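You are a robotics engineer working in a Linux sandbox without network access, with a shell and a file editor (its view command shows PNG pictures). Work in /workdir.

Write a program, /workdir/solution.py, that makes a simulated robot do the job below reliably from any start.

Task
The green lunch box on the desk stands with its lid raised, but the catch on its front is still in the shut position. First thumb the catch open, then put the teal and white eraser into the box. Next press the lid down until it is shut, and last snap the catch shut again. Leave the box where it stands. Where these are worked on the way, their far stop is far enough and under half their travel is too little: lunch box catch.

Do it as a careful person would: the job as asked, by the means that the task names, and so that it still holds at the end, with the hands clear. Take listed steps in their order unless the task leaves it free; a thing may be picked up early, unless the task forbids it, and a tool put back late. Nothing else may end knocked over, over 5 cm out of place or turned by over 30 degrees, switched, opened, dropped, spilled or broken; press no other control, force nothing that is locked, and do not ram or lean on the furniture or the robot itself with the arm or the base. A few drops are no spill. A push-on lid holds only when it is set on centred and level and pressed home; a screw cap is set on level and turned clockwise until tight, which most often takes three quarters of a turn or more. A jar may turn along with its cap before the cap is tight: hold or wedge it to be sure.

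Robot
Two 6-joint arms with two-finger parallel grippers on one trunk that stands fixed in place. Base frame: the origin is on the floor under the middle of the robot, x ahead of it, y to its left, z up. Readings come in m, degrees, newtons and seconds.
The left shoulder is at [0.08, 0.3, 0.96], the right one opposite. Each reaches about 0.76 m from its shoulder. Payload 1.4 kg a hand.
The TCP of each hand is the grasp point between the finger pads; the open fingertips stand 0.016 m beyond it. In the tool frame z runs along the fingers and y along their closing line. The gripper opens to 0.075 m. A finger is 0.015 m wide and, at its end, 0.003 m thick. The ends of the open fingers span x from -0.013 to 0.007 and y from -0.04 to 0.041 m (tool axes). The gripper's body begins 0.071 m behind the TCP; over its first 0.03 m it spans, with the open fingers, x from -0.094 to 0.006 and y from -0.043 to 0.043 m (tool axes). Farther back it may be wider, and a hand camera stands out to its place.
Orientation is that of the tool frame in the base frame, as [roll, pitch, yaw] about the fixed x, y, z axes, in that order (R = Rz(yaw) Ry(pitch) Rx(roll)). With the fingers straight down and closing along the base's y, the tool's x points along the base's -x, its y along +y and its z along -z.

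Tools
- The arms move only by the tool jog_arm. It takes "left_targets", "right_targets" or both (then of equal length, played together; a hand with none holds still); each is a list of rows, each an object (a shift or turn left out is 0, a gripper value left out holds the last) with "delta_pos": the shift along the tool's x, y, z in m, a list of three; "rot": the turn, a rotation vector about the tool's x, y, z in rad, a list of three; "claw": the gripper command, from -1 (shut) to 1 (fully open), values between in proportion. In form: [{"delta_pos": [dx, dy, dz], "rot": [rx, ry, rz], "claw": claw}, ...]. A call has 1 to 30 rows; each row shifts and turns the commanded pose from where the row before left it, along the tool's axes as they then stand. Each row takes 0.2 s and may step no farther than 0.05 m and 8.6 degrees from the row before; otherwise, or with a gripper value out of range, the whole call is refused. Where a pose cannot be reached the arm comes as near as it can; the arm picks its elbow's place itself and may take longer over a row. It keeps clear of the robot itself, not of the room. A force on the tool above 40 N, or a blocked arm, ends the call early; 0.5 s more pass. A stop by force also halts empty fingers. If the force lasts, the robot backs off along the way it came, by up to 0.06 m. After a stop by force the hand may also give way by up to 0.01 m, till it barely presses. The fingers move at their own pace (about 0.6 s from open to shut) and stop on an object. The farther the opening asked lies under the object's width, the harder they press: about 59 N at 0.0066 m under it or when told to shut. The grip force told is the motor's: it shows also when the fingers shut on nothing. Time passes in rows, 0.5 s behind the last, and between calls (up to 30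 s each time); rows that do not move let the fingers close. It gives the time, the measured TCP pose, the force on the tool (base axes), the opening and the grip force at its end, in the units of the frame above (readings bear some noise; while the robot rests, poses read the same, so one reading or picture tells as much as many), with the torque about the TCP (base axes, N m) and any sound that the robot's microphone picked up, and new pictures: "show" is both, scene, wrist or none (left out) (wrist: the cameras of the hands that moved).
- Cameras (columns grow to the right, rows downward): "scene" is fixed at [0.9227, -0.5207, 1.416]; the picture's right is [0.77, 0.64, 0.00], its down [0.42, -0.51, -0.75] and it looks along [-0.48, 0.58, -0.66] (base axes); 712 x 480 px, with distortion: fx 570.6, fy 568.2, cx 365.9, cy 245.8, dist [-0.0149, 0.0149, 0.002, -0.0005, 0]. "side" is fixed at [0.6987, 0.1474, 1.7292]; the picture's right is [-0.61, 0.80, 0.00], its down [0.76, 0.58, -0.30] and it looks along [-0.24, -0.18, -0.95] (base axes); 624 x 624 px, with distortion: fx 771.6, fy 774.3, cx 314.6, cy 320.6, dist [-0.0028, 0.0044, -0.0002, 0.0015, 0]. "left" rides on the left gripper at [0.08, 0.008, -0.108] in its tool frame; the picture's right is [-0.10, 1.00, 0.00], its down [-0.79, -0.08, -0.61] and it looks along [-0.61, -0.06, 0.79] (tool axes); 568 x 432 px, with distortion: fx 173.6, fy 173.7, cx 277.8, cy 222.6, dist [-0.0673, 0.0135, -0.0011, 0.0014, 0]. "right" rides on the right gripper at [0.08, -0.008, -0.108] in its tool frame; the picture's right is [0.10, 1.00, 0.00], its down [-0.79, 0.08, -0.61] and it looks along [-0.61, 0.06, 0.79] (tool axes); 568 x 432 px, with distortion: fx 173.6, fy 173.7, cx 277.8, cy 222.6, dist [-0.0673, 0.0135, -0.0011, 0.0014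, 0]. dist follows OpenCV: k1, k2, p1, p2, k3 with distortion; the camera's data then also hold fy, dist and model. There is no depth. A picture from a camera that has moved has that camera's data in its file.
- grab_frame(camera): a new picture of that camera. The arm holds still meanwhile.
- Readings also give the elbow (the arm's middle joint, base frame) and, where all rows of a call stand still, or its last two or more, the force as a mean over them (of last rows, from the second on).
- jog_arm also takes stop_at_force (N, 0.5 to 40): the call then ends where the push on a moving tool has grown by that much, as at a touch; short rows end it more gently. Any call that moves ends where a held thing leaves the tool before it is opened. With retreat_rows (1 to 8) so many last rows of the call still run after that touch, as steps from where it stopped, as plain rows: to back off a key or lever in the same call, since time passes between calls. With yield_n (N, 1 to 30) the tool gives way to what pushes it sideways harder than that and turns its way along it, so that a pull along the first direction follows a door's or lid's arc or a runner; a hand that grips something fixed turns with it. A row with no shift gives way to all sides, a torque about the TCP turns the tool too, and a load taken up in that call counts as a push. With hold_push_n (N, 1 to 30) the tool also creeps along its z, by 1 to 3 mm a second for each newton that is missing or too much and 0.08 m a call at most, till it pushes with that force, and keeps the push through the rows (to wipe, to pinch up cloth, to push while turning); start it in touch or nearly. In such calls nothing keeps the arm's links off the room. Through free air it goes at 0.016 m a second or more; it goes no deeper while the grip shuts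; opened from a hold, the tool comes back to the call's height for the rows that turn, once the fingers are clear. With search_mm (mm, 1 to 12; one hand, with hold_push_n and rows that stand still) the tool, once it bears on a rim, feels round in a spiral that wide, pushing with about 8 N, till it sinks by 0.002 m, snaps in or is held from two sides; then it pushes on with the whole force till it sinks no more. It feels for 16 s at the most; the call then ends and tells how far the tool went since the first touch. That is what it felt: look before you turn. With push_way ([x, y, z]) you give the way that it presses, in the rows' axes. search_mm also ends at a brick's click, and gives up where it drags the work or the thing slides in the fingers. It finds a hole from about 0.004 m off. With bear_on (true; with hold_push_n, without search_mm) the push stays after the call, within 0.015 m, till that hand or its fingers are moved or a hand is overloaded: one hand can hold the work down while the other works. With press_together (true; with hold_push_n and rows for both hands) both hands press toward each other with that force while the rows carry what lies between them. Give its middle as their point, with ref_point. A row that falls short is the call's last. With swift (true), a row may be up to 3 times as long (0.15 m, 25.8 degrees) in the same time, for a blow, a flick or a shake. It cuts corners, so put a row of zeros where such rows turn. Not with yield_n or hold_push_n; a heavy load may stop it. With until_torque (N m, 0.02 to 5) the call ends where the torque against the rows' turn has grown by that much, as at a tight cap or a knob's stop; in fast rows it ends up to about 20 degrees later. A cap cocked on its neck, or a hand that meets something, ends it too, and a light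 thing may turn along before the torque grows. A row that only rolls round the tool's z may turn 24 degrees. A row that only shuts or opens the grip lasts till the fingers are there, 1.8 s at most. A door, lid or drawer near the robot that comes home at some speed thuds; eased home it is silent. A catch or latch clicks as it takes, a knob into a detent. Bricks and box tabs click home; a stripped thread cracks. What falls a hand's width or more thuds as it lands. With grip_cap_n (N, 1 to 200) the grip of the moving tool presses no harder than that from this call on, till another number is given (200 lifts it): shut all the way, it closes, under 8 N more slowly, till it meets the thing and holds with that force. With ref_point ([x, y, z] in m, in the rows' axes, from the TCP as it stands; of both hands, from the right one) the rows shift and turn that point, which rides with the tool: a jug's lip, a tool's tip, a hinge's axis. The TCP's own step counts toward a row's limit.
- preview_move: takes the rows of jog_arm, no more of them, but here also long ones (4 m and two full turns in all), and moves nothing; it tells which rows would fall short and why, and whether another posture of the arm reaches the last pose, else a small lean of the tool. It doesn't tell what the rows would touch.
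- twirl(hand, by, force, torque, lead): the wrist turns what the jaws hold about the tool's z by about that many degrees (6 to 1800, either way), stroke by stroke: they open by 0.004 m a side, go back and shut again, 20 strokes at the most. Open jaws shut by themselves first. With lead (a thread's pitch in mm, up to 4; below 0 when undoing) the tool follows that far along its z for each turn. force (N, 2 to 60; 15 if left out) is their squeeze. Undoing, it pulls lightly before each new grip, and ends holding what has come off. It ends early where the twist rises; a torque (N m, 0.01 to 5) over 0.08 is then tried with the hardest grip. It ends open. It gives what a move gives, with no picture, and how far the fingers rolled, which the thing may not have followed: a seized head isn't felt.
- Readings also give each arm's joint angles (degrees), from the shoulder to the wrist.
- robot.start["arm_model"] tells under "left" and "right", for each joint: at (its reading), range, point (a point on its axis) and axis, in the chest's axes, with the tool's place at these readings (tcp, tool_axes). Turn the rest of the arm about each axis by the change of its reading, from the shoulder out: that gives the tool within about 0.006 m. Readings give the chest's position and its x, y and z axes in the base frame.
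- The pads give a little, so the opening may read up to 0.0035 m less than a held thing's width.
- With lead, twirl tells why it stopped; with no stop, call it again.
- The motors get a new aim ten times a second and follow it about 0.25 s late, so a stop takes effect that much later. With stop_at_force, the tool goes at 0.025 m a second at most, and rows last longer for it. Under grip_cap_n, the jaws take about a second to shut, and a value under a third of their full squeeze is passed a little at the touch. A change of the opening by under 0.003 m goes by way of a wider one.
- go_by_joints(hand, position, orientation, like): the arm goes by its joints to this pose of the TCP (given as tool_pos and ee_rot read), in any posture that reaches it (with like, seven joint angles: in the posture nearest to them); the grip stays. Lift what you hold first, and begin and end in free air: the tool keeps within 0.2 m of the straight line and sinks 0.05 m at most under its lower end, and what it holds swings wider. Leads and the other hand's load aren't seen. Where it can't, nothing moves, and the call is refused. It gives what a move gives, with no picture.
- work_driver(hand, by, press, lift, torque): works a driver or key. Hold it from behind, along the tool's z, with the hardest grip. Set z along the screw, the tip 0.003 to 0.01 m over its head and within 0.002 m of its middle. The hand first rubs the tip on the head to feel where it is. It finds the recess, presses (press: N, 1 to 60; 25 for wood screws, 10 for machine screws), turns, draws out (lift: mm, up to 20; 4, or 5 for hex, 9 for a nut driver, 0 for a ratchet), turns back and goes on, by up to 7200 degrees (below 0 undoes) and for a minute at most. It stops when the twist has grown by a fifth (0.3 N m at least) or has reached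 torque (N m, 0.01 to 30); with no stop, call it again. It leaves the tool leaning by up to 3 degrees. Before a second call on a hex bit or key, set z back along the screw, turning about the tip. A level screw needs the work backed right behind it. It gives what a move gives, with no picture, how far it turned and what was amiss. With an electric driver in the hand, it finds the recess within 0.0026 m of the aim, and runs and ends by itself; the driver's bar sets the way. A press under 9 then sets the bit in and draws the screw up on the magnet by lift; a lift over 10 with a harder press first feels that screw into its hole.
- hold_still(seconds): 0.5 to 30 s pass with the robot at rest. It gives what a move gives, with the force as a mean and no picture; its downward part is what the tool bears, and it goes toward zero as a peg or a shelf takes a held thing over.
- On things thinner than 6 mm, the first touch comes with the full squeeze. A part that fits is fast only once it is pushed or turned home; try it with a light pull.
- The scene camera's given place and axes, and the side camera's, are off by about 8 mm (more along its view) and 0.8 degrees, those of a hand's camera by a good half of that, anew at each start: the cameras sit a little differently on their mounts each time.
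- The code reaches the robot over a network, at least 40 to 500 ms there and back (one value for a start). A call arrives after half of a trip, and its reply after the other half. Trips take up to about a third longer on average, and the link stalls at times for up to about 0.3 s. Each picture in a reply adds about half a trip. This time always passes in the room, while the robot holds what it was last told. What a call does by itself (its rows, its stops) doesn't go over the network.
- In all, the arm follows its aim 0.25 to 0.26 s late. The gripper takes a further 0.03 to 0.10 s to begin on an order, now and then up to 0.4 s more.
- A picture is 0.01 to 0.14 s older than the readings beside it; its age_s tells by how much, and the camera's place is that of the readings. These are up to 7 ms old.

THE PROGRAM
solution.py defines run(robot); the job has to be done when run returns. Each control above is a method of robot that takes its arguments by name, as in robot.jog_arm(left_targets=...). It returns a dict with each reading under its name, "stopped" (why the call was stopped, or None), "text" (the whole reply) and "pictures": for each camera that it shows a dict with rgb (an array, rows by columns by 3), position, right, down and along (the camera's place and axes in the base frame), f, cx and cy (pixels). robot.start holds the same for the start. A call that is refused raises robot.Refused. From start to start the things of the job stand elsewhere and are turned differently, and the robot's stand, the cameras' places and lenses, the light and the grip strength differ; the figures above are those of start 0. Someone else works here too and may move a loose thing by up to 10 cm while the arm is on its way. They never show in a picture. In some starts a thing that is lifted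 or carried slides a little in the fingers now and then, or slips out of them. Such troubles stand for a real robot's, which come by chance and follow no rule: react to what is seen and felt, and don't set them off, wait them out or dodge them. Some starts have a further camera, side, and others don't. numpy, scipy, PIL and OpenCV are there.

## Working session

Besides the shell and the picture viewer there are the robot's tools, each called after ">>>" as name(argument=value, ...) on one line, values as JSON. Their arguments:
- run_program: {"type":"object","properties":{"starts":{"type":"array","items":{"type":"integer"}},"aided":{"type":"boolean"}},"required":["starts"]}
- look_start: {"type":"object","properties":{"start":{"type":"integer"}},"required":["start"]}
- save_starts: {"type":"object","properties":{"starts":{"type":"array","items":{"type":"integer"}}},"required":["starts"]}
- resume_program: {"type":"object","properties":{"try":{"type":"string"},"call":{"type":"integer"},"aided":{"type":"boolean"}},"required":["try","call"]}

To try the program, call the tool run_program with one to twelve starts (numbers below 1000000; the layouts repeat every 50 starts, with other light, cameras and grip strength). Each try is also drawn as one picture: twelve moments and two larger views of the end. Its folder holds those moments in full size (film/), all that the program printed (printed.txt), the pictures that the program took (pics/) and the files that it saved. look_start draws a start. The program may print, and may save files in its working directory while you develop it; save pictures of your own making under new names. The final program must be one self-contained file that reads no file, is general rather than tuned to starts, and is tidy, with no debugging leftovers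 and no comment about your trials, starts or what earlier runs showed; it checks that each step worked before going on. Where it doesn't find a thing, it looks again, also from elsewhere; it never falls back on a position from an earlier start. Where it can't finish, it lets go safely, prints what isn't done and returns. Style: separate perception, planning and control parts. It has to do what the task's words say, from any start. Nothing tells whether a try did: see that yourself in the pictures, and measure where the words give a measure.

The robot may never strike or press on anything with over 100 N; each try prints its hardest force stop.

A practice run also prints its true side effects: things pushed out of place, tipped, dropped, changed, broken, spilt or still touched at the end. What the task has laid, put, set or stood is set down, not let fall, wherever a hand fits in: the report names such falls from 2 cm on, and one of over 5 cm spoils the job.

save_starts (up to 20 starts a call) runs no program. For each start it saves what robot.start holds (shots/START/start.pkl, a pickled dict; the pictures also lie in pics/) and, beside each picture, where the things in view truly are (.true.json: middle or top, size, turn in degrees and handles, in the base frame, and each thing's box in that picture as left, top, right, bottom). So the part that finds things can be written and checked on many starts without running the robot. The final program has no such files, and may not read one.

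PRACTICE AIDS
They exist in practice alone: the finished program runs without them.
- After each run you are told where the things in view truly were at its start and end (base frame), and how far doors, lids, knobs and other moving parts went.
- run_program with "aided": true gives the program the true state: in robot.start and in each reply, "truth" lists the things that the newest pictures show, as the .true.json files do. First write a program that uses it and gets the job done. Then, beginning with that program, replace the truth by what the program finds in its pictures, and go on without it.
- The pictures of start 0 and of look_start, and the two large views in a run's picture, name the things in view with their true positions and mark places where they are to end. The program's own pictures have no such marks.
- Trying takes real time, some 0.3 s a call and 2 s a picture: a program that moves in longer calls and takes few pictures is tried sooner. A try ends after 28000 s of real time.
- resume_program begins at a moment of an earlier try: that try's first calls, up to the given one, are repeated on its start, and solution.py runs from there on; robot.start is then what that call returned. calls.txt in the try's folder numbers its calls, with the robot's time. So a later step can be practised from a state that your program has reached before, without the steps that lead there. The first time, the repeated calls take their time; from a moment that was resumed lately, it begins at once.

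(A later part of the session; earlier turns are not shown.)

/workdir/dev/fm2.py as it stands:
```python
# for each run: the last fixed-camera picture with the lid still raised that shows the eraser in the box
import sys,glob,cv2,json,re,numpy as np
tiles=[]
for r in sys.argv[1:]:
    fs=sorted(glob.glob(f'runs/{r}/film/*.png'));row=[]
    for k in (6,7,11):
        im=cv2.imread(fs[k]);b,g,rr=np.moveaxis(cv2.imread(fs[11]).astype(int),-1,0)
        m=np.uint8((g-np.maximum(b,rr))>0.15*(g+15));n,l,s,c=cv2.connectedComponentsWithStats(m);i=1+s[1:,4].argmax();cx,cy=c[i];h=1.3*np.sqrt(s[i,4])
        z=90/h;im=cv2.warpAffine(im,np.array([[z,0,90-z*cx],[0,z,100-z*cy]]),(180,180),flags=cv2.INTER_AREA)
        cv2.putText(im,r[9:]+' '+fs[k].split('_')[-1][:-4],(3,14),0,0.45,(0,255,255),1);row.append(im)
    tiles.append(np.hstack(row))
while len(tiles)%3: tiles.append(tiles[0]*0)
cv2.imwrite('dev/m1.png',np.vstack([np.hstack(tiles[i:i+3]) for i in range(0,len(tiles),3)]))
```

>>> run_program(starts=[900,903,905,908,912,916,917,921,928,935,943,946])

```text
start 900: the program ran to its end; ended at 258 s after 150 calls; force stops 0; side effects: none; picture: runs/068_start900/film.png
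truly, at the start (base frame, m): lunch box catch middle [0.582, -0.099, 0.807], turned to 0.0 degrees (shut 0.0, open 80.0); eraser middle [0.593, 0.167, 0.766], turned 87.0 degrees; lunch box middle [0.659, -0.086, 0.781], turned -80.0 degrees; lunch box lid middle [0.732, -0.073, 0.881], turned to 75.0 degrees (shut 0.0, open 105.0); coin middle [0.75, 0.25, 0.761], turned -90.0 degrees; tumbler middle [0.78, -0.27, 0.806], turned -90.0 degrees; sponge middle [0.77, -0.51, 0.778]; rear wheel middle [0.808, 0.41, 0.766], turned to 0.0 degrees (shut 0.0, open 360.0); toy car middle [0.815, 0.39, 0.773], turned -70.0 degrees; front wheel middle [0.822, 0.37, 0.766], turned to 0.0 degrees (shut 0.0, open 360.0)
truly, at the end (base frame, m): lunch box catch middle [0.579, -0.1, 0.807], turned to 0.0 degrees (shut 0.0, open 80.0); lunch box middle [0.656, -0.087, 0.781], turned -80.0 degrees; lunch box lid middle [0.653, -0.087, 0.827], turned to -0.0 degrees (shut 0.0, open 105.0)
truly, parts that move: lunch box catch turns from 0 (shut) to 80 (open) degrees: 0 at the start, 0 to 80 on the way, 0 at the end; lunch box lid turns from 0 (shut) to 105 (open) degrees: 75 at the start, -0 to 105 on the way, -0 at the end; rear wheel turns from 0 (shut) to 360 (open) degrees: 0 at the start, 0 to 0 on the way, 0 at the end; front wheel turns from 0 (shut) to 360 (open) degrees: 0 at the start, 0 to 0 on the way, 0 at the end; radio volume knob turns from 0 (shut) to 270 (open) degrees: 0 at the start, 0 to 0 on the way, 0 at the end; right hutch drawer slides from 0 (shut) to 150 (open) mm: 0 at the start, 0 to 0 on the way, 0 at the end
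Done: the eraser is in the lunch box, and lid and catch are shut.

start 903: the program ran to its end; ended at 233 s after 153 calls; force stops 0; side effects: none; picture: runs/068_start903/film.png
truly, at the start (base frame, m): lunch box catch middle [0.531, -0.1, 0.807], turned to 0.0 degrees (shut 0.0, open 80.0); eraser middle [0.655, 0.1, 0.766], turned 101.0 degrees; lunch box middle [0.609, -0.1, 0.781], turned -90.0 degrees; lunch box lid middle [0.683, -0.1, 0.881], turned to 75.0 degrees (shut 0.0, open 105.0); coin middle [0.7, 0.25, 0.761], turned -90.0 degrees; tumbler middle [0.73, -0.27, 0.806], turned -90.0 degrees; toy car middle [0.759, 0.39, 0.773], turned -70.0 degrees; rear wheel middle [0.752, 0.41, 0.766], turned to 0.0 degrees (shut 0.0, open 360.0); front wheel middle [0.766, 0.37, 0.766], turned to 0.0 degrees (shut 0.0, open 360.0); sponge middle [0.72, -0.51, 0.778]; coin middle [0.78, 0.25, 0.761], turned -90.0 degrees; coin middle [0.79, 0.195, 0.761], turned -90.0 degrees; water bottle middle [0.83, -0.37, 0.866], turned -90.0 degrees; lid middle [0.83, -0.37, 0.97], turned -90.0 degrees
truly, at the end (base frame, m): lunch box catch middle [0.531, -0.1, 0.807], turned to 0.0 degrees (shut 0.0, open 80.0); lunch box middle [0.61, -0.1, 0.781], turned -90.0 degrees; lunch box lid middle [0.607, -0.1, 0.827], turned to -0.0 degrees (shut 0.0, open 105.0); coin middle [0.7, 0.25, 0.761], turned -90.0 degrees; tumbler middle [0.73, -0.27, 0.806], turned -90.0 degrees; sponge middle [0.72, -0.51, 0.778]; rear wheel middle [0.752, 0.41, 0.766], turned to 0.0 degrees (shut 0.0, open 360.0); toy car middle [0.759, 0.39, 0.773], turned -70.0 degrees
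truly, parts that move: lunch box catch turns from 0 (shut) to 80 (open) degrees: 0 at the start, 0 to 80 on the way, 0 at the end; lunch box lid turns from 0 (shut) to 105 (open) degrees: 75 at the start, -0 to 105 on the way, -0 at the end; rear wheel turns from 0 (shut) to 360 (open) degrees: 0 at the start, 0 to 0 on the way, 0 at the end; front wheel turns from 0 (shut) to 360 (open) degrees: 0 at the start, 0 to 0 on the way, 0 at the end; radio volume knob turns from 0 (shut) to 270 (open) degrees: 0 at the start, 0 to 0 on the way, 0 at the end; radio tuning knob turns from 0 (shut) to 270 (open) degrees: 0 at the start, 0 to 0 on the way, 0 at the end; right hutch drawer slides from 0 (shut) to 150 (open) mm: 0 at the start, 0 to 0 on the way, 0 at the end
Done: the eraser is in the lunch box, and lid and catch are shut.

start 905: the program ran to its end; ended at 236 s after 151 calls; force stops 0; side effects: none; picture: runs/068_start905/film.png
truly, at the start (base frame, m): lunch box catch middle [0.492, -0.05, 0.807], turned to 0.0 degrees (shut 0.0, open 80.0); eraser middle [0.462, 0.175, 0.766], turned 57.0 degrees; lunch box middle [0.57, -0.05, 0.781], turned -90.0 degrees; lunch box lid middle [0.644, -0.05, 0.881], turned to 75.0 degrees (shut 0.0, open 105.0); coin middle [0.7, 0.3, 0.761], turned -90.0 degrees; tumbler middle [0.73, -0.22, 0.806], turned -90.0 degrees; toy car middle [0.72, 0.44, 0.773], turned -70.0 degrees; front wheel middle [0.727, 0.42, 0.766], turned to 0.0 degrees (shut 0.0, open 360.0); rear wheel middle [0.713, 0.46, 0.766], turned to 0.0 degrees (shut 0.0, open 360.0); sponge middle [0.72, -0.46, 0.778]; coin middle [0.78, 0.3, 0.761], turned -90.0 degrees; coin middle [0.79, 0.245, 0.761], turned -90.0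 degrees; pencil middle [0.78, 0.14, 0.764], turned -8.0 degrees; water bottle middle [0.83, -0.32, 0.866], turned -90.0 degrees; lid middle [0.83, -0.32, 0.97], turned -90.0 degrees
truly, at the end (base frame, m): lunch box catch middle [0.492, -0.05, 0.807], turned to 0.0 degrees (shut 0.0, open 80.0); lunch box middle [0.571, -0.05, 0.781], turned -90.0 degrees; lunch box lid middle [0.568, -0.05, 0.827], turned to -0.0 degrees (shut 0.0, open 105.0); coin middle [0.7, 0.3, 0.761], turned -90.0 degrees; toy car middle [0.72, 0.44, 0.773], turned -70.0 degrees; sponge middle [0.72, -0.46, 0.778]; front wheel middle [0.727, 0.42, 0.766], turned to 0.0 degrees (shut 0.0, open 360.0)
truly, parts that move: lunch box catch turns from 0 (shut) to 80 (open) degrees: 0 at the start, 0 to 80 on the way, 0 at the end; lunch box lid turns from 0 (shut) to 105 (open) degrees: 75 at the start, -0 to 105 on the way, -0 at the end; front wheel turns from 0 (shut) to 360 (open) degrees: 0 at the start, 0 to 0 on the way, 0 at the end; rear wheel turns from 0 (shut) to 360 (open) degrees: 0 at the start, 0 to 0 on the way, 0 at the end; right hutch drawer slides from 0 (shut) to 150 (open) mm: 0 at the start, 0 to 0 on the way, 0 at the end; radio volume knob turns from 0 (shut) to 270 (open) degrees: 0 at the start, 0 to 0 on the way, 0 at the end
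Done: the eraser is in the lunch box, and lid and catch are shut.

start 908: the program ran to its end; ended at 273 s after 149 calls; force stops 0; side effects: none; picture: runs/068_start908/film.png
truly, at the start (base frame, m): lunch box catch middle [0.437, -0.15, 0.807], turned to 0.0 degrees (shut 0.0, open 80.0); eraser middle [0.541, 0.159, 0.766], turned 41.0 degrees; lunch box middle [0.515, -0.15, 0.781], turned -90.0 degrees; lunch box lid middle [0.589, -0.15, 0.881], turned to 75.0 degrees (shut 0.0, open 105.0); rear wheel middle [0.658, 0.36, 0.766], turned to 0.0 degrees (shut 0.0, open 360.0); toy car middle [0.665, 0.34, 0.773], turned -70.0 degrees; front wheel middle [0.672, 0.32, 0.766], turned to 0.0 degrees (shut 0.0, open 360.0); tumbler middle [0.73, -0.32, 0.806], turned -90.0 degrees; coin middle [0.7, 0.2, 0.761], turned -90.0 degrees; letter block middle [0.775, 0.3, 0.777], turned -102.0 degrees; notebook middle [0.74, -0.1, 0.766], turned -86.0 degrees; coin middle [0.78, 0.2, 0.761], turned -90.0 degrees; sponge middle [0.72, -0.56, 0.778]; baseball cap middle [0.756, 0.487, 0.811], turned -65.0 degrees; pencil middle [0.725, 0.04, 0.764], turned -8.0 degrees; coin middle [0.79, 0.145, 0.761], turned -90.0 degrees
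truly, at the end (base frame, m): lunch box catch middle [0.436, -0.15, 0.807], turned to 0.0 degrees (shut 0.0, open 80.0); lunch box middle [0.514, -0.15, 0.781], turned -90.0 degrees; lunch box lid middle [0.511, -0.15, 0.827], turned to -0.0 degrees (shut 0.0, open 105.0); rear wheel middle [0.658, 0.36, 0.766], turned to 0.0 degrees (shut 0.0, open 360.0); toy car middle [0.665, 0.34, 0.773], turned -70.0 degrees; front wheel middle [0.672, 0.32, 0.766], turned to 0.0 degrees (shut 0.0, open 360.0); tumbler middle [0.73, -0.32, 0.806], turned -90.0 degrees; coin middle [0.7, 0.2, 0.761], turned -90.0 degrees
truly, parts that move: lunch box catch turns from 0 (shut) to 80 (open) degrees: 0 at the start, 0 to 80 on the way, 0 at the end; lunch box lid turns from 0 (shut) to 105 (open) degrees: 75 at the start, -0 to 105 on the way, -0 at the end; rear wheel turns from 0 (shut) to 360 (open) degrees: 0 at the start, 0 to 0 on the way, 0 at the end; front wheel turns from 0 (shut) to 360 (open) degrees: 0 at the start, 0 to 0 on the way, 0 at the end
Done: the eraser is in the lunch box, and lid and catch are shut.

start 912: the program ran to its end; ended at 239 s after 152 calls; force stops 0; side effects: none; picture: runs/068_start912/film.png
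truly, at the start (base frame, m): lunch box catch middle [0.534, -0.102, 0.807], turned to 0.0 degrees (shut 0.0, open 80.0); eraser middle [0.568, 0.209, 0.766], turned 65.0 degrees; lunch box middle [0.611, -0.09, 0.781], turned -81.0 degrees; lunch box lid middle [0.684, -0.079, 0.881], turned to 75.0 degrees (shut 0.0, open 105.0); coin middle [0.75, 0.25, 0.761], turned -90.0 degrees; tumbler middle [0.78, -0.27, 0.806], turned -90.0 degrees; rear wheel middle [0.791, 0.41, 0.766], turned to 0.0 degrees (shut 0.0, open 360.0); toy car middle [0.798, 0.39, 0.773], turned -70.0 degrees; front wheel middle [0.805, 0.37, 0.766], turned to 0.0 degrees (shut 0.0, open 360.0); sponge middle [0.77, -0.51, 0.778]
truly, at the end (base frame, m): lunch box catch middle [0.533, -0.102, 0.807], turned to 0.0 degrees (shut 0.0, open 80.0); lunch box middle [0.61, -0.091, 0.781], turned -82.0 degrees; lunch box lid middle [0.607, -0.091, 0.827], turned to -0.0 degrees (shut 0.0, open 105.0)
truly, parts that move: lunch box catch turns from 0 (shut) to 80 (open) degrees: 0 at the start, 0 to 80 on the way, 0 at the end; lunch box lid turns from 0 (shut) to 105 (open) degrees: 75 at the start, -0 to 105 on the way, -0 at the end; rear wheel turns from 0 (shut) to 360 (open) degrees: 0 at the start, 0 to 0 on the way, 0 at the end; front wheel turns from 0 (shut) to 360 (open) degrees: 0 at the start, 0 to 0 on the way, 0 at the end; right hutch drawer slides from 0 (shut) to 150 (open) mm: 0 at the start, 0 to 0 on the way, 0 at the end; radio volume knob turns from 0 (shut) to 270 (open) degrees: 0 at the start, 0 to 0 on the way, 0 at the end
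Done: the eraser is in the lunch box, and lid and catch are shut.

start 916: the program ran to its end; ended at 227 s after 151 calls; force stops 0; side effects: none; picture: runs/068_start916/film.png
truly, at the start (base frame, m): lunch box catch middle [0.465, -0.104, 0.807], turned to 0.0 degrees (shut 0.0, open 80.0); eraser middle [0.668, 0.051, 0.766], turned 57.0 degrees; lunch box middle [0.542, -0.12, 0.781], turned -102.0 degrees; lunch box lid middle [0.614, -0.135, 0.881], turned to 75.0 degrees (shut 0.0, open 105.0); rear wheel middle [0.743, 0.369, 0.766], turned to 0.0 degrees (shut 0.0, open 360.0); toy car middle [0.75, 0.349, 0.773], turned -70.0 degrees; coin middle [0.75, 0.25, 0.761], turned -90.0 degrees; front wheel middle [0.757, 0.329, 0.766], turned to 0.0 degrees (shut 0.0, open 360.0); tumbler middle [0.78, -0.27, 0.806], turned -90.0 degrees; sponge middle [0.77, -0.51, 0.778]
truly, at the end (base frame, m): lunch box catch middle [0.465, -0.104, 0.807], turned to 0.0 degrees (shut 0.0, open 80.0); lunch box middle [0.542, -0.12, 0.781], turned -102.0 degrees; lunch box lid middle [0.539, -0.12, 0.827], turned to -0.0 degrees (shut 0.0, open 105.0); rear wheel middle [0.743, 0.369, 0.766], turned to 0.0 degrees (shut 0.0, open 360.0); toy car middle [0.75, 0.349, 0.773], turned -70.0 degrees
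truly, parts that move: lunch box catch turns from 0 (shut) to 80 (open) degrees: 0 at the start, 0 to 80 on the way, 0 at the end; lunch box lid turns from 0 (shut) to 105 (open) degrees: 75 at the start, -0 to 105 on the way, -0 at the end; rear wheel turns from 0 (shut) to 360 (open) degrees: 0 at the start, 0 to 0 on the way, 0 at the end; front wheel turns from 0 (shut) to 360 (open) degrees: 0 at the start, 0 to 0 on the way, 0 at the end
Done: the eraser is in the lunch box, and lid and catch are shut.

start 917: the program ran to its end; ended at 243 s after 155 calls; force stops 0; side effects: none; picture: runs/068_start917/film.png
truly, at the start (base frame, m): lunch box catch middle [0.456, -0.19, 0.807], turned to 0.0 degrees (shut 0.0, open 80.0); eraser middle [0.577, 0.029, 0.766], turned -115.0 degrees; lunch box middle [0.533, -0.203, 0.781], turned -100.0 degrees; lunch box lid middle [0.606, -0.216, 0.881], turned to 75.0 degrees (shut 0.0, open 105.0); tumbler middle [0.73, -0.32, 0.806], turned -90.0 degrees; coin middle [0.7, 0.2, 0.761], turned -90.0 degrees; toy car middle [0.746, 0.34, 0.773], turned -70.0 degrees; front wheel middle [0.753, 0.32, 0.766], turned to 0.0 degrees (shut 0.0, open 360.0); coin middle [0.78, 0.2, 0.761], turned -90.0 degrees; sponge middle [0.72, -0.56, 0.778]; coin middle [0.79, 0.145, 0.761], turned -90.0 degrees
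truly, at the end (base frame, m): lunch box catch middle [0.456, -0.19, 0.807], turned to 0.0 degrees (shut 0.0, open 80.0); lunch box middle [0.533, -0.203, 0.781], turned -100.0 degrees; lunch box lid middle [0.53, -0.203, 0.827], turned to -0.0 degrees (shut 0.0, open 105.0); tumbler middle [0.73, -0.32, 0.806], turned -90.0 degrees; coin middle [0.7, 0.2, 0.761], turned -90.0 degrees
truly, parts that move: lunch box catch turns from 0 (shut) to 80 (open) degrees: 0 at the start, 0 to 80 on the way, 0 at the end; lunch box lid turns from 0 (shut) to 105 (open) degrees: 75 at the start, -0 to 105 on the way, -0 at the end; front wheel turns from 0 (shut) to 360 (open) degrees: 0 at the start, 0 to 0 on the way, 0 at the end
Done: the eraser is in the lunch box, and lid and catch are shut.

start 921: the program ran to its end; ended at 273 s after 153 calls; force stops 0; side effects: none; picture: runs/068_start921/film.png
truly, at the start (base frame, m): lunch box catch middle [0.501, -0.191, 0.807], turned to 0.0 degrees (shut 0.0, open 80.0); eraser middle [0.444, 0.042, 0.766], turned -118.0 degrees; lunch box middle [0.579, -0.189, 0.781], turned -89.0 degrees; lunch box lid middle [0.653, -0.187, 0.881], turned to 75.0 degrees (shut 0.0, open 105.0); coin middle [0.7, 0.2, 0.761], turned -90.0 degrees; tumbler middle [0.73, -0.32, 0.806], turned -90.0 degrees; rear wheel middle [0.743, 0.36, 0.766], turned to 0.0 degrees (shut 0.0, open 360.0); toy car middle [0.75, 0.34, 0.773], turned -70.0 degrees; front wheel middle [0.757, 0.32, 0.766], turned to 0.0 degrees (shut 0.0, open 360.0); coin middle [0.78, 0.2, 0.761], turned -90.0 degrees; sponge middle [0.72, -0.56, 0.778]; coin middle [0.79, 0.145, 0.761], turned -90.0 degrees
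truly, at the end (base frame, m): lunch box catch middle [0.503, -0.195, 0.807], turned to 0.0 degrees (shut 0.0, open 80.0); lunch box middle [0.581, -0.193, 0.781], turned -89.0 degrees; lunch box lid middle [0.579, -0.193, 0.827], turned to -0.0 degrees (shut 0.0, open 105.0); tumbler middle [0.73, -0.32, 0.806], turned -90.0 degrees; coin middle [0.7, 0.2, 0.761], turned -90.0 degrees; rear wheel middle [0.743, 0.36, 0.766], turned to 0.0 degrees (shut 0.0, open 360.0); toy car middle [0.75, 0.34, 0.773], turned -70.0 degrees
truly, parts that move: lunch box catch turns from 0 (shut) to 80 (open) degrees: 0 at the start, 0 to 80 on the way, 0 at the end; lunch box lid turns from 0 (shut) to 105 (open) degrees: 75 at the start, -0 to 105 on the way, -0 at the end; rear wheel turns from 0 (shut) to 360 (open) degrees: 0 at the start, 0 to 0 on the way, 0 at the end; front wheel turns from 0 (shut) to 360 (open) degrees: 0 at the start, 0 to 0 on the way, 0 at the end; right hutch drawer slides from 0 (shut) to 150 (open) mm: 0 at the start, 0 to 0 on the way, 0 at the end; radio volume knob turns from 0 (shut) to 270 (open) degrees: 0 at the start, 0 to 0 on the way, 0 at the end; radio tuning knob turns from 0 (shut) to 270 (open) degrees: 0 at the start, 0 to 0 on the way, 0 at the end
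Done: the eraser is in the lunch box, and lid and catch are shut.

start 928: the program ran to its end; ended at 253 s after 154 calls; force stops 0; side effects: none; picture: runs/068_start928/film.png
truly, at the start (base frame, m): lunch box catch middle [0.373, -0.147, 0.807], turned to 0.0 degrees (shut 0.0, open 80.0); eraser middle [0.508, 0.116, 0.766], turned 86.0 degrees; lunch box middle [0.45, -0.133, 0.781], turned -80.0 degrees; lunch box lid middle [0.523, -0.12, 0.881], turned to 75.0 degrees (shut 0.0, open 105.0); toy car middle [0.604, 0.39, 0.773], turned -70.0 degrees; front wheel middle [0.611, 0.37, 0.766], turned to 0.0 degrees (shut 0.0, open 360.0); rear wheel middle [0.597, 0.41, 0.766], turned to 0.0 degrees (shut 0.0, open 360.0); coin middle [0.65, 0.25, 0.761], turned -90.0 degrees; tumbler middle [0.68, -0.27, 0.806], turned -90.0 degrees; letter block middle [0.714, 0.35, 0.777], turned -102.0 degrees; sponge middle [0.67, -0.51, 0.778]; pencil middle [0.664, 0.09, 0.764], turned -8.0 degrees; coin middle [0.73, 0.25, 0.761], turned -90.0 degrees; coin middle [0.74, 0.195, 0.761], turned -90.0 degrees; water bottle middle [0.78, -0.37, 0.866], turned -90.0 degrees; notebook middle [0.679, -0.05, 0.766], turned -86.0 degrees
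truly, at the end (base frame, m): lunch box catch middle [0.373, -0.147, 0.807], turned to 0.0 degrees (shut 0.0, open 80.0); lunch box middle [0.45, -0.133, 0.781], turned -80.0 degrees; lunch box lid middle [0.447, -0.134, 0.827], turned to -0.0 degrees (shut 0.0, open 105.0); toy car middle [0.604, 0.39, 0.773], turned -70.0 degrees; front wheel middle [0.611, 0.37, 0.766], turned to 0.0 degrees (shut 0.0, open 360.0); coin middle [0.65, 0.25, 0.761], turned -90.0 degrees; tumbler middle [0.68, -0.27, 0.806], turned -90.0 degrees; sponge middle [0.67, -0.51, 0.778]; letter block middle [0.714, 0.35, 0.777], turned -102.0 degrees; baseball cap middle [0.695, 0.537, 0.811], turned -65.0 degrees
truly, parts that move: lunch box catch turns from 0 (shut) to 80 (open) degrees: 0 at the start, 0 to 80 on the way, 0 at the end; lunch box lid turns from 0 (shut) to 105 (open) degrees: 75 at the start, -0 to 105 on the way, -0 at the end; front wheel turns from 0 (shut) to 360 (open) degrees: 0 at the start, 0 to 0 on the way, 0 at the end; rear wheel turns from 0 (shut) to 360 (open) degrees: 0 at the start, 0 to 0 on the way, 0 at the end
Done: the eraser is in the lunch box, and lid and catch are shut.

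start 935: the program ran to its end; ended at 230 s after 157 calls; force stops 0; side effects: none; picture: runs/068_start935/film.png
truly, at the start (base frame, m): lunch box catch middle [0.535, -0.05, 0.807], turned to 0.0 degrees (shut 0.0, open 80.0); eraser middle [0.535, 0.236, 0.766], turned -147.0 degrees; lunch box middle [0.613, -0.05, 0.781], turned -90.0 degrees; lunch box lid middle [0.687, -0.05, 0.881], turned to 75.0 degrees (shut 0.0, open 105.0); coin middle [0.7, 0.3, 0.761], turned -90.0 degrees; tumbler middle [0.73, -0.22, 0.806], turned -90.0 degrees; sponge middle [0.72, -0.46, 0.778]; coin middle [0.78, 0.3, 0.761], turned -90.0 degrees; toy car middle [0.763, 0.44, 0.773], turned -70.0 degrees; front wheel middle [0.77, 0.42, 0.766], turned to 0.0 degrees (shut 0.0, open 360.0); rear wheel middle [0.756, 0.46, 0.766], turned to 0.0 degrees (shut 0.0, open 360.0); coin middle [0.79, 0.245, 0.761], turned -90.0 degrees; water bottle middle [0.83, -0.32, 0.866], turned -90.0 degrees; lid middle [0.83, -0.32, 0.97], turned -90.0 degrees
truly, at the end (base frame, m): lunch box catch middle [0.534, -0.05, 0.807], turned to 0.0 degrees (shut 0.0, open 80.0); lunch box middle [0.612, -0.05, 0.781], turned -91.0 degrees; lunch box lid middle [0.61, -0.05, 0.827], turned to -0.0 degrees (shut 0.0, open 105.0); coin middle [0.7, 0.3, 0.761], turned -90.0 degrees; sponge middle [0.72, -0.46, 0.778]
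truly, parts that move: lunch box catch turns from 0 (shut) to 80 (open) degrees: 0 at the start, 0 to 80 on the way, 0 at the end; lunch box lid turns from 0 (shut) to 105 (open) degrees: 75 at the start, -0 to 105 on the way, -0 at the end; front wheel turns from 0 (shut) to 360 (open) degrees: 0 at the start, 0 to 0 on the way, 0 at the end; rear wheel turns from 0 (shut) to 360 (open) degrees: 0 at the start, 0 to 0 on the way, 0 at the end; radio volume knob turns from 0 (shut) to 270 (open) degrees: 0 at the start, 0 to 0 on the way, 0 at the end; radio tuning knob turns from 0 (shut) to 270 (open) degrees: 0 at the start, 0 to 0 on the way, 0 at the end; right hutch drawer slides from 0 (shut) to 150 (open) mm: 0 at the start, 0 to 0 on the way, 0 at the end
Done: the eraser is in the lunch box, and lid and catch are shut.

start 943: the program ran to its end; ended at 262 s after 148 calls; force stops 0; side effects: none; picture: runs/068_start943/film.png
truly, at the start (base frame, m): lunch box catch middle [0.338, -0.098, 0.807], turned to 0.0 degrees (shut 0.0, open 80.0); eraser middle [0.531, 0.085, 0.766], turned 175.0 degrees; lunch box middle [0.416, -0.088, 0.781], turned -83.0 degrees; lunch box lid middle [0.489, -0.079, 0.881], turned to 75.0 degrees (shut 0.0, open 105.0); toy car middle [0.604, 0.39, 0.773], turned -70.0 degrees; front wheel middle [0.611, 0.37, 0.766], turned to 0.0 degrees (shut 0.0, open 360.0); rear wheel middle [0.597, 0.41, 0.766], turned to 0.0 degrees (shut 0.0, open 360.0); coin middle [0.65, 0.25, 0.761], turned -90.0 degrees; tumbler middle [0.68, -0.27, 0.806], turned -90.0 degrees; letter block middle [0.714, 0.35, 0.777], turned -102.0 degrees; pencil middle [0.664, 0.09, 0.764], turned -8.0 degrees; coin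 middle [0.73, 0.25, 0.761], turned -90.0 degrees; sponge middle [0.67, -0.51, 0.778]; coin middle [0.74, 0.195, 0.761], turned -90.0 degrees; water bottle middle [0.78, -0.37, 0.866], turned -90.0 degrees; notebook middle [0.679, -0.05, 0.766], turned -86.0 degrees
truly, at the end (base frame, m): lunch box catch middle [0.337, -0.106, 0.807], turned to 0.0 degrees (shut 0.0, open 80.0); lunch box middle [0.414, -0.094, 0.781], turned -81.0 degrees; lunch box lid middle [0.411, -0.095, 0.827], turned to -0.0 degrees (shut 0.0, open 105.0); rear wheel middle [0.597, 0.41, 0.766], turned to 0.0 degrees (shut 0.0, open 360.0); toy car middle [0.604, 0.39, 0.773], turned -70.0 degrees; front wheel middle [0.611, 0.37, 0.766], turned to 0.0 degrees (shut 0.0, open 360.0); coin middle [0.65, 0.25, 0.761], turned -90.0 degrees; tumbler middle [0.68, -0.27, 0.806], turned -90.0 degrees; sponge middle [0.67, -0.51, 0.778]; letter block middle [0.714, 0.35, 0.777], turned -102.0 degrees; baseball cap middle [0.695, 0.537, 0.811], turned -65.0 degrees
truly, parts that move: lunch box catch turns from 0 (shut) to 80 (open) degrees: 0 at the start, 0 to 80 on the way, 0 at the end; lunch box lid turns from 0 (shut) to 105 (open) degrees: 75 at the start, -0 to 105 on the way, -0 at the end; front wheel turns from 0 (shut) to 360 (open) degrees: 0 at the start, 0 to 0 on the way, 0 at the end; rear wheel turns from 0 (shut) to 360 (open) degrees: 0 at the start, 0 to 0 on the way, 0 at the end
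Done: the eraser is in the lunch box, and lid and catch are shut.

start 946: the program ran to its end; ended at 320 s after 195 calls; force stops 0; side effects: none; picture: runs/068_start946/film.png
truly, at the start (base frame, m): lunch box catch middle [0.54, -0.284, 0.807], turned to 0.0 degrees (shut 0.0, open 80.0); eraser middle [0.691, 0.085, 0.766], turned -70.0 degrees; lunch box middle [0.618, -0.274, 0.781], turned -83.0 degrees; lunch box lid middle [0.691, -0.265, 0.881], turned to 75.0 degrees (shut 0.0, open 105.0); coin middle [0.75, 0.2, 0.761], turned -90.0 degrees; tumbler middle [0.78, -0.32, 0.806], turned -90.0 degrees; rear wheel middle [0.782, 0.36, 0.766], turned to 0.0 degrees (shut 0.0, open 360.0); toy car middle [0.789, 0.34, 0.773], turned -70.0 degrees; front wheel middle [0.796, 0.32, 0.766], turned to 0.0 degrees (shut 0.0, open 360.0)
truly, at the end (base frame, m): lunch box catch middle [0.54, -0.283, 0.807], turned to 0.0 degrees (shut 0.0, open 80.0); lunch box middle [0.618, -0.273, 0.781], turned -82.0 degrees; lunch box lid middle [0.615, -0.273, 0.827], turned to -0.0 degrees (shut 0.0, open 105.0)
truly, parts that move: lunch box catch turns from 0 (shut) to 80 (open) degrees: 0 at the start, 0 to 80 on the way, 0 at the end; lunch box lid turns from 0 (shut) to 105 (open) degrees: 75 at the start, -0 to 105 on the way, -0 at the end; rear wheel turns from 0 (shut) to 360 (open) degrees: 0 at the start, 0 to 0 on the way, 0 at the end; front wheel turns from 0 (shut) to 360 (open) degrees: 0 at the start, 0 to 0 on the way, 0 at the end; radio tuning knob turns from 0 (shut) to 270 (open) degrees: 0 at the start, 0 to 0 on the way, 0 at the end; desk fan vanes turns from 0 (shut) to 180 (open) degrees: 0 at the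 start, 0 to 0 on the way, 0 at the end; right hutch drawer slides from 0 (shut) to 150 (open) mm: 0 at the start, 0 to 0 on the way, 0 at the end; radio volume knob turns from 0 (shut) to 270 (open) degrees: 0 at the start, 0 to 0 on the way, 0 at the end
Done: the eraser is in the lunch box, and lid and catch are shut.
```

```bash
cd /workdir && python3 dev/fm2.py $(ls runs | grep ^068) && ls runs/068_start900/pics | head -70 | tr '\n' ' '
```

```text
000_left.json 000_left.png 000_right.json 000_right.png 000_scene.json 000_scene.png 000_side.json 000_side.png 001_left.json 001_left.png 001_right.json 001_right.png 002_left.json 002_left.png 002_right.json 002_right.png 003_left.json 003_left.png 003_right.json 003_right.png 004_left.json 004_left.png 004_right.json 004_right.png 006_scene.json 006_scene.png 007_side.json 007_side.png 008_left.json 008_left.png 009_right.json 009_right.png 014_left.json 014_left.png 015_scene.json 015_scene.png 016_side.json 016_side.png 019_left.json 019_left.png 027_right.json 027_right.png 028_scene.json 028_scene.png 029_side.json 029_side.png 032_right.json 032_right.png 045_right.json 045_right.png 046_scene.json 046_scene.png 047_side.json 047_side.png 056_left.json 056_left.png 057_right.json 057_right.png 058_scene.json 058_scene.png 059_side.json 059_side.png 063_left.json 063_left.png 066_left.json 066_left.png 078_left.json 078_left.png 079_scene.json 079_scene.png 
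```

View /workdir/dev/m1.png

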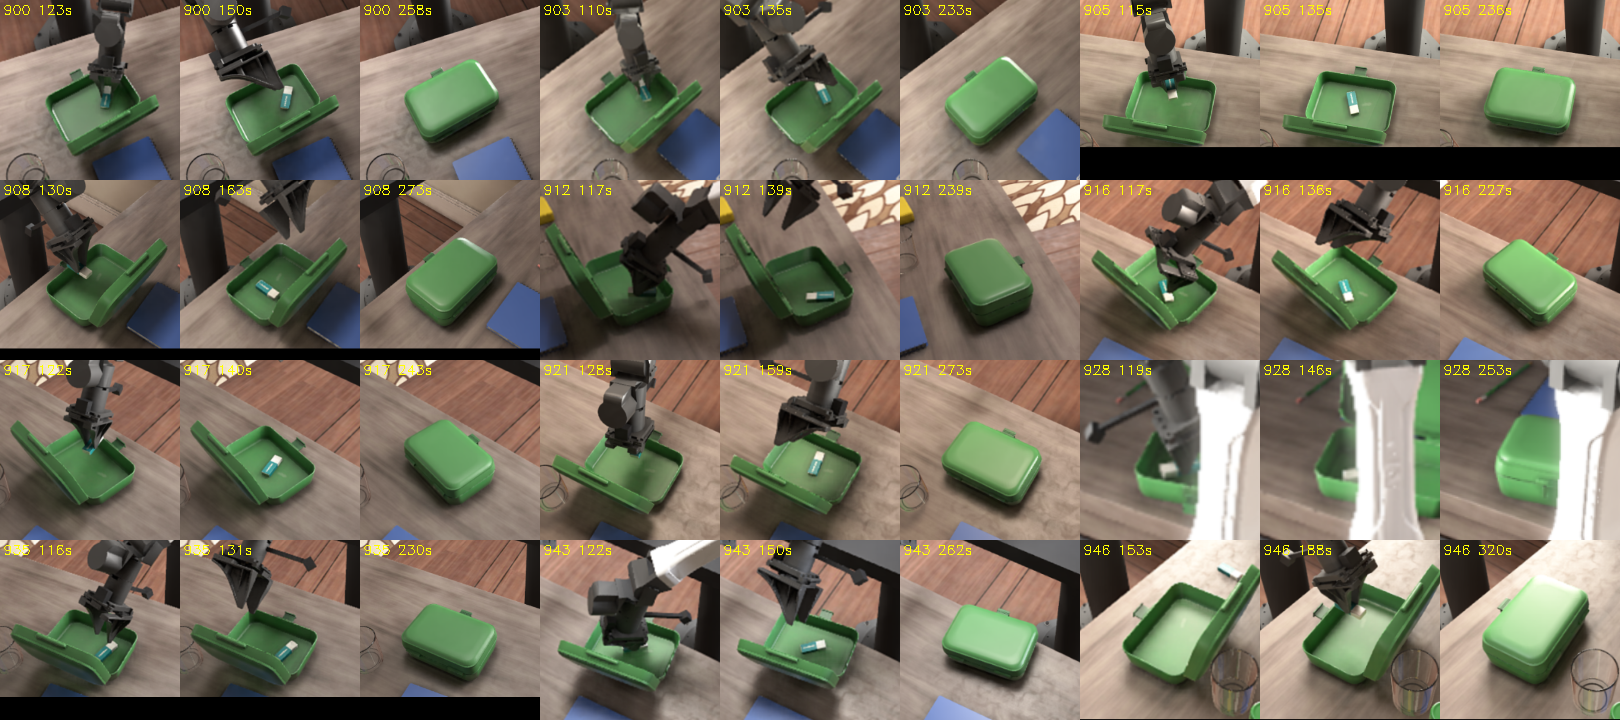

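```bash
cd /workdir && cat > dev/fm3.py <<'E'
import sys,glob,cv2,numpy as np
rows=[]
for r in sys.argv[1:]:
    fs=sorted(glob.glob(f'runs/{r}/pics/*_side.png')) or sorted(glob.glob(f'runs/{r}/pics/*_scene.png'))
    row=[]
    for f in fs[-11:-7]+fs[-1:]:
        im=cv2.resize(cv2.imread(f),(320,320),interpolation=cv2.INTER_AREA);cv2.putText(im,r[9:]+' '+f.split('/')[-1][:-4],(3,14),0,0.5,(0,255,255),1);row.append(im)
    rows.append(np.hstack(row))
cv2.imwrite('dev/m2.png',np.vstack(rows))
E
python3 dev/fm3.py 068_start928 068_start946
```

```text
(no output)
```

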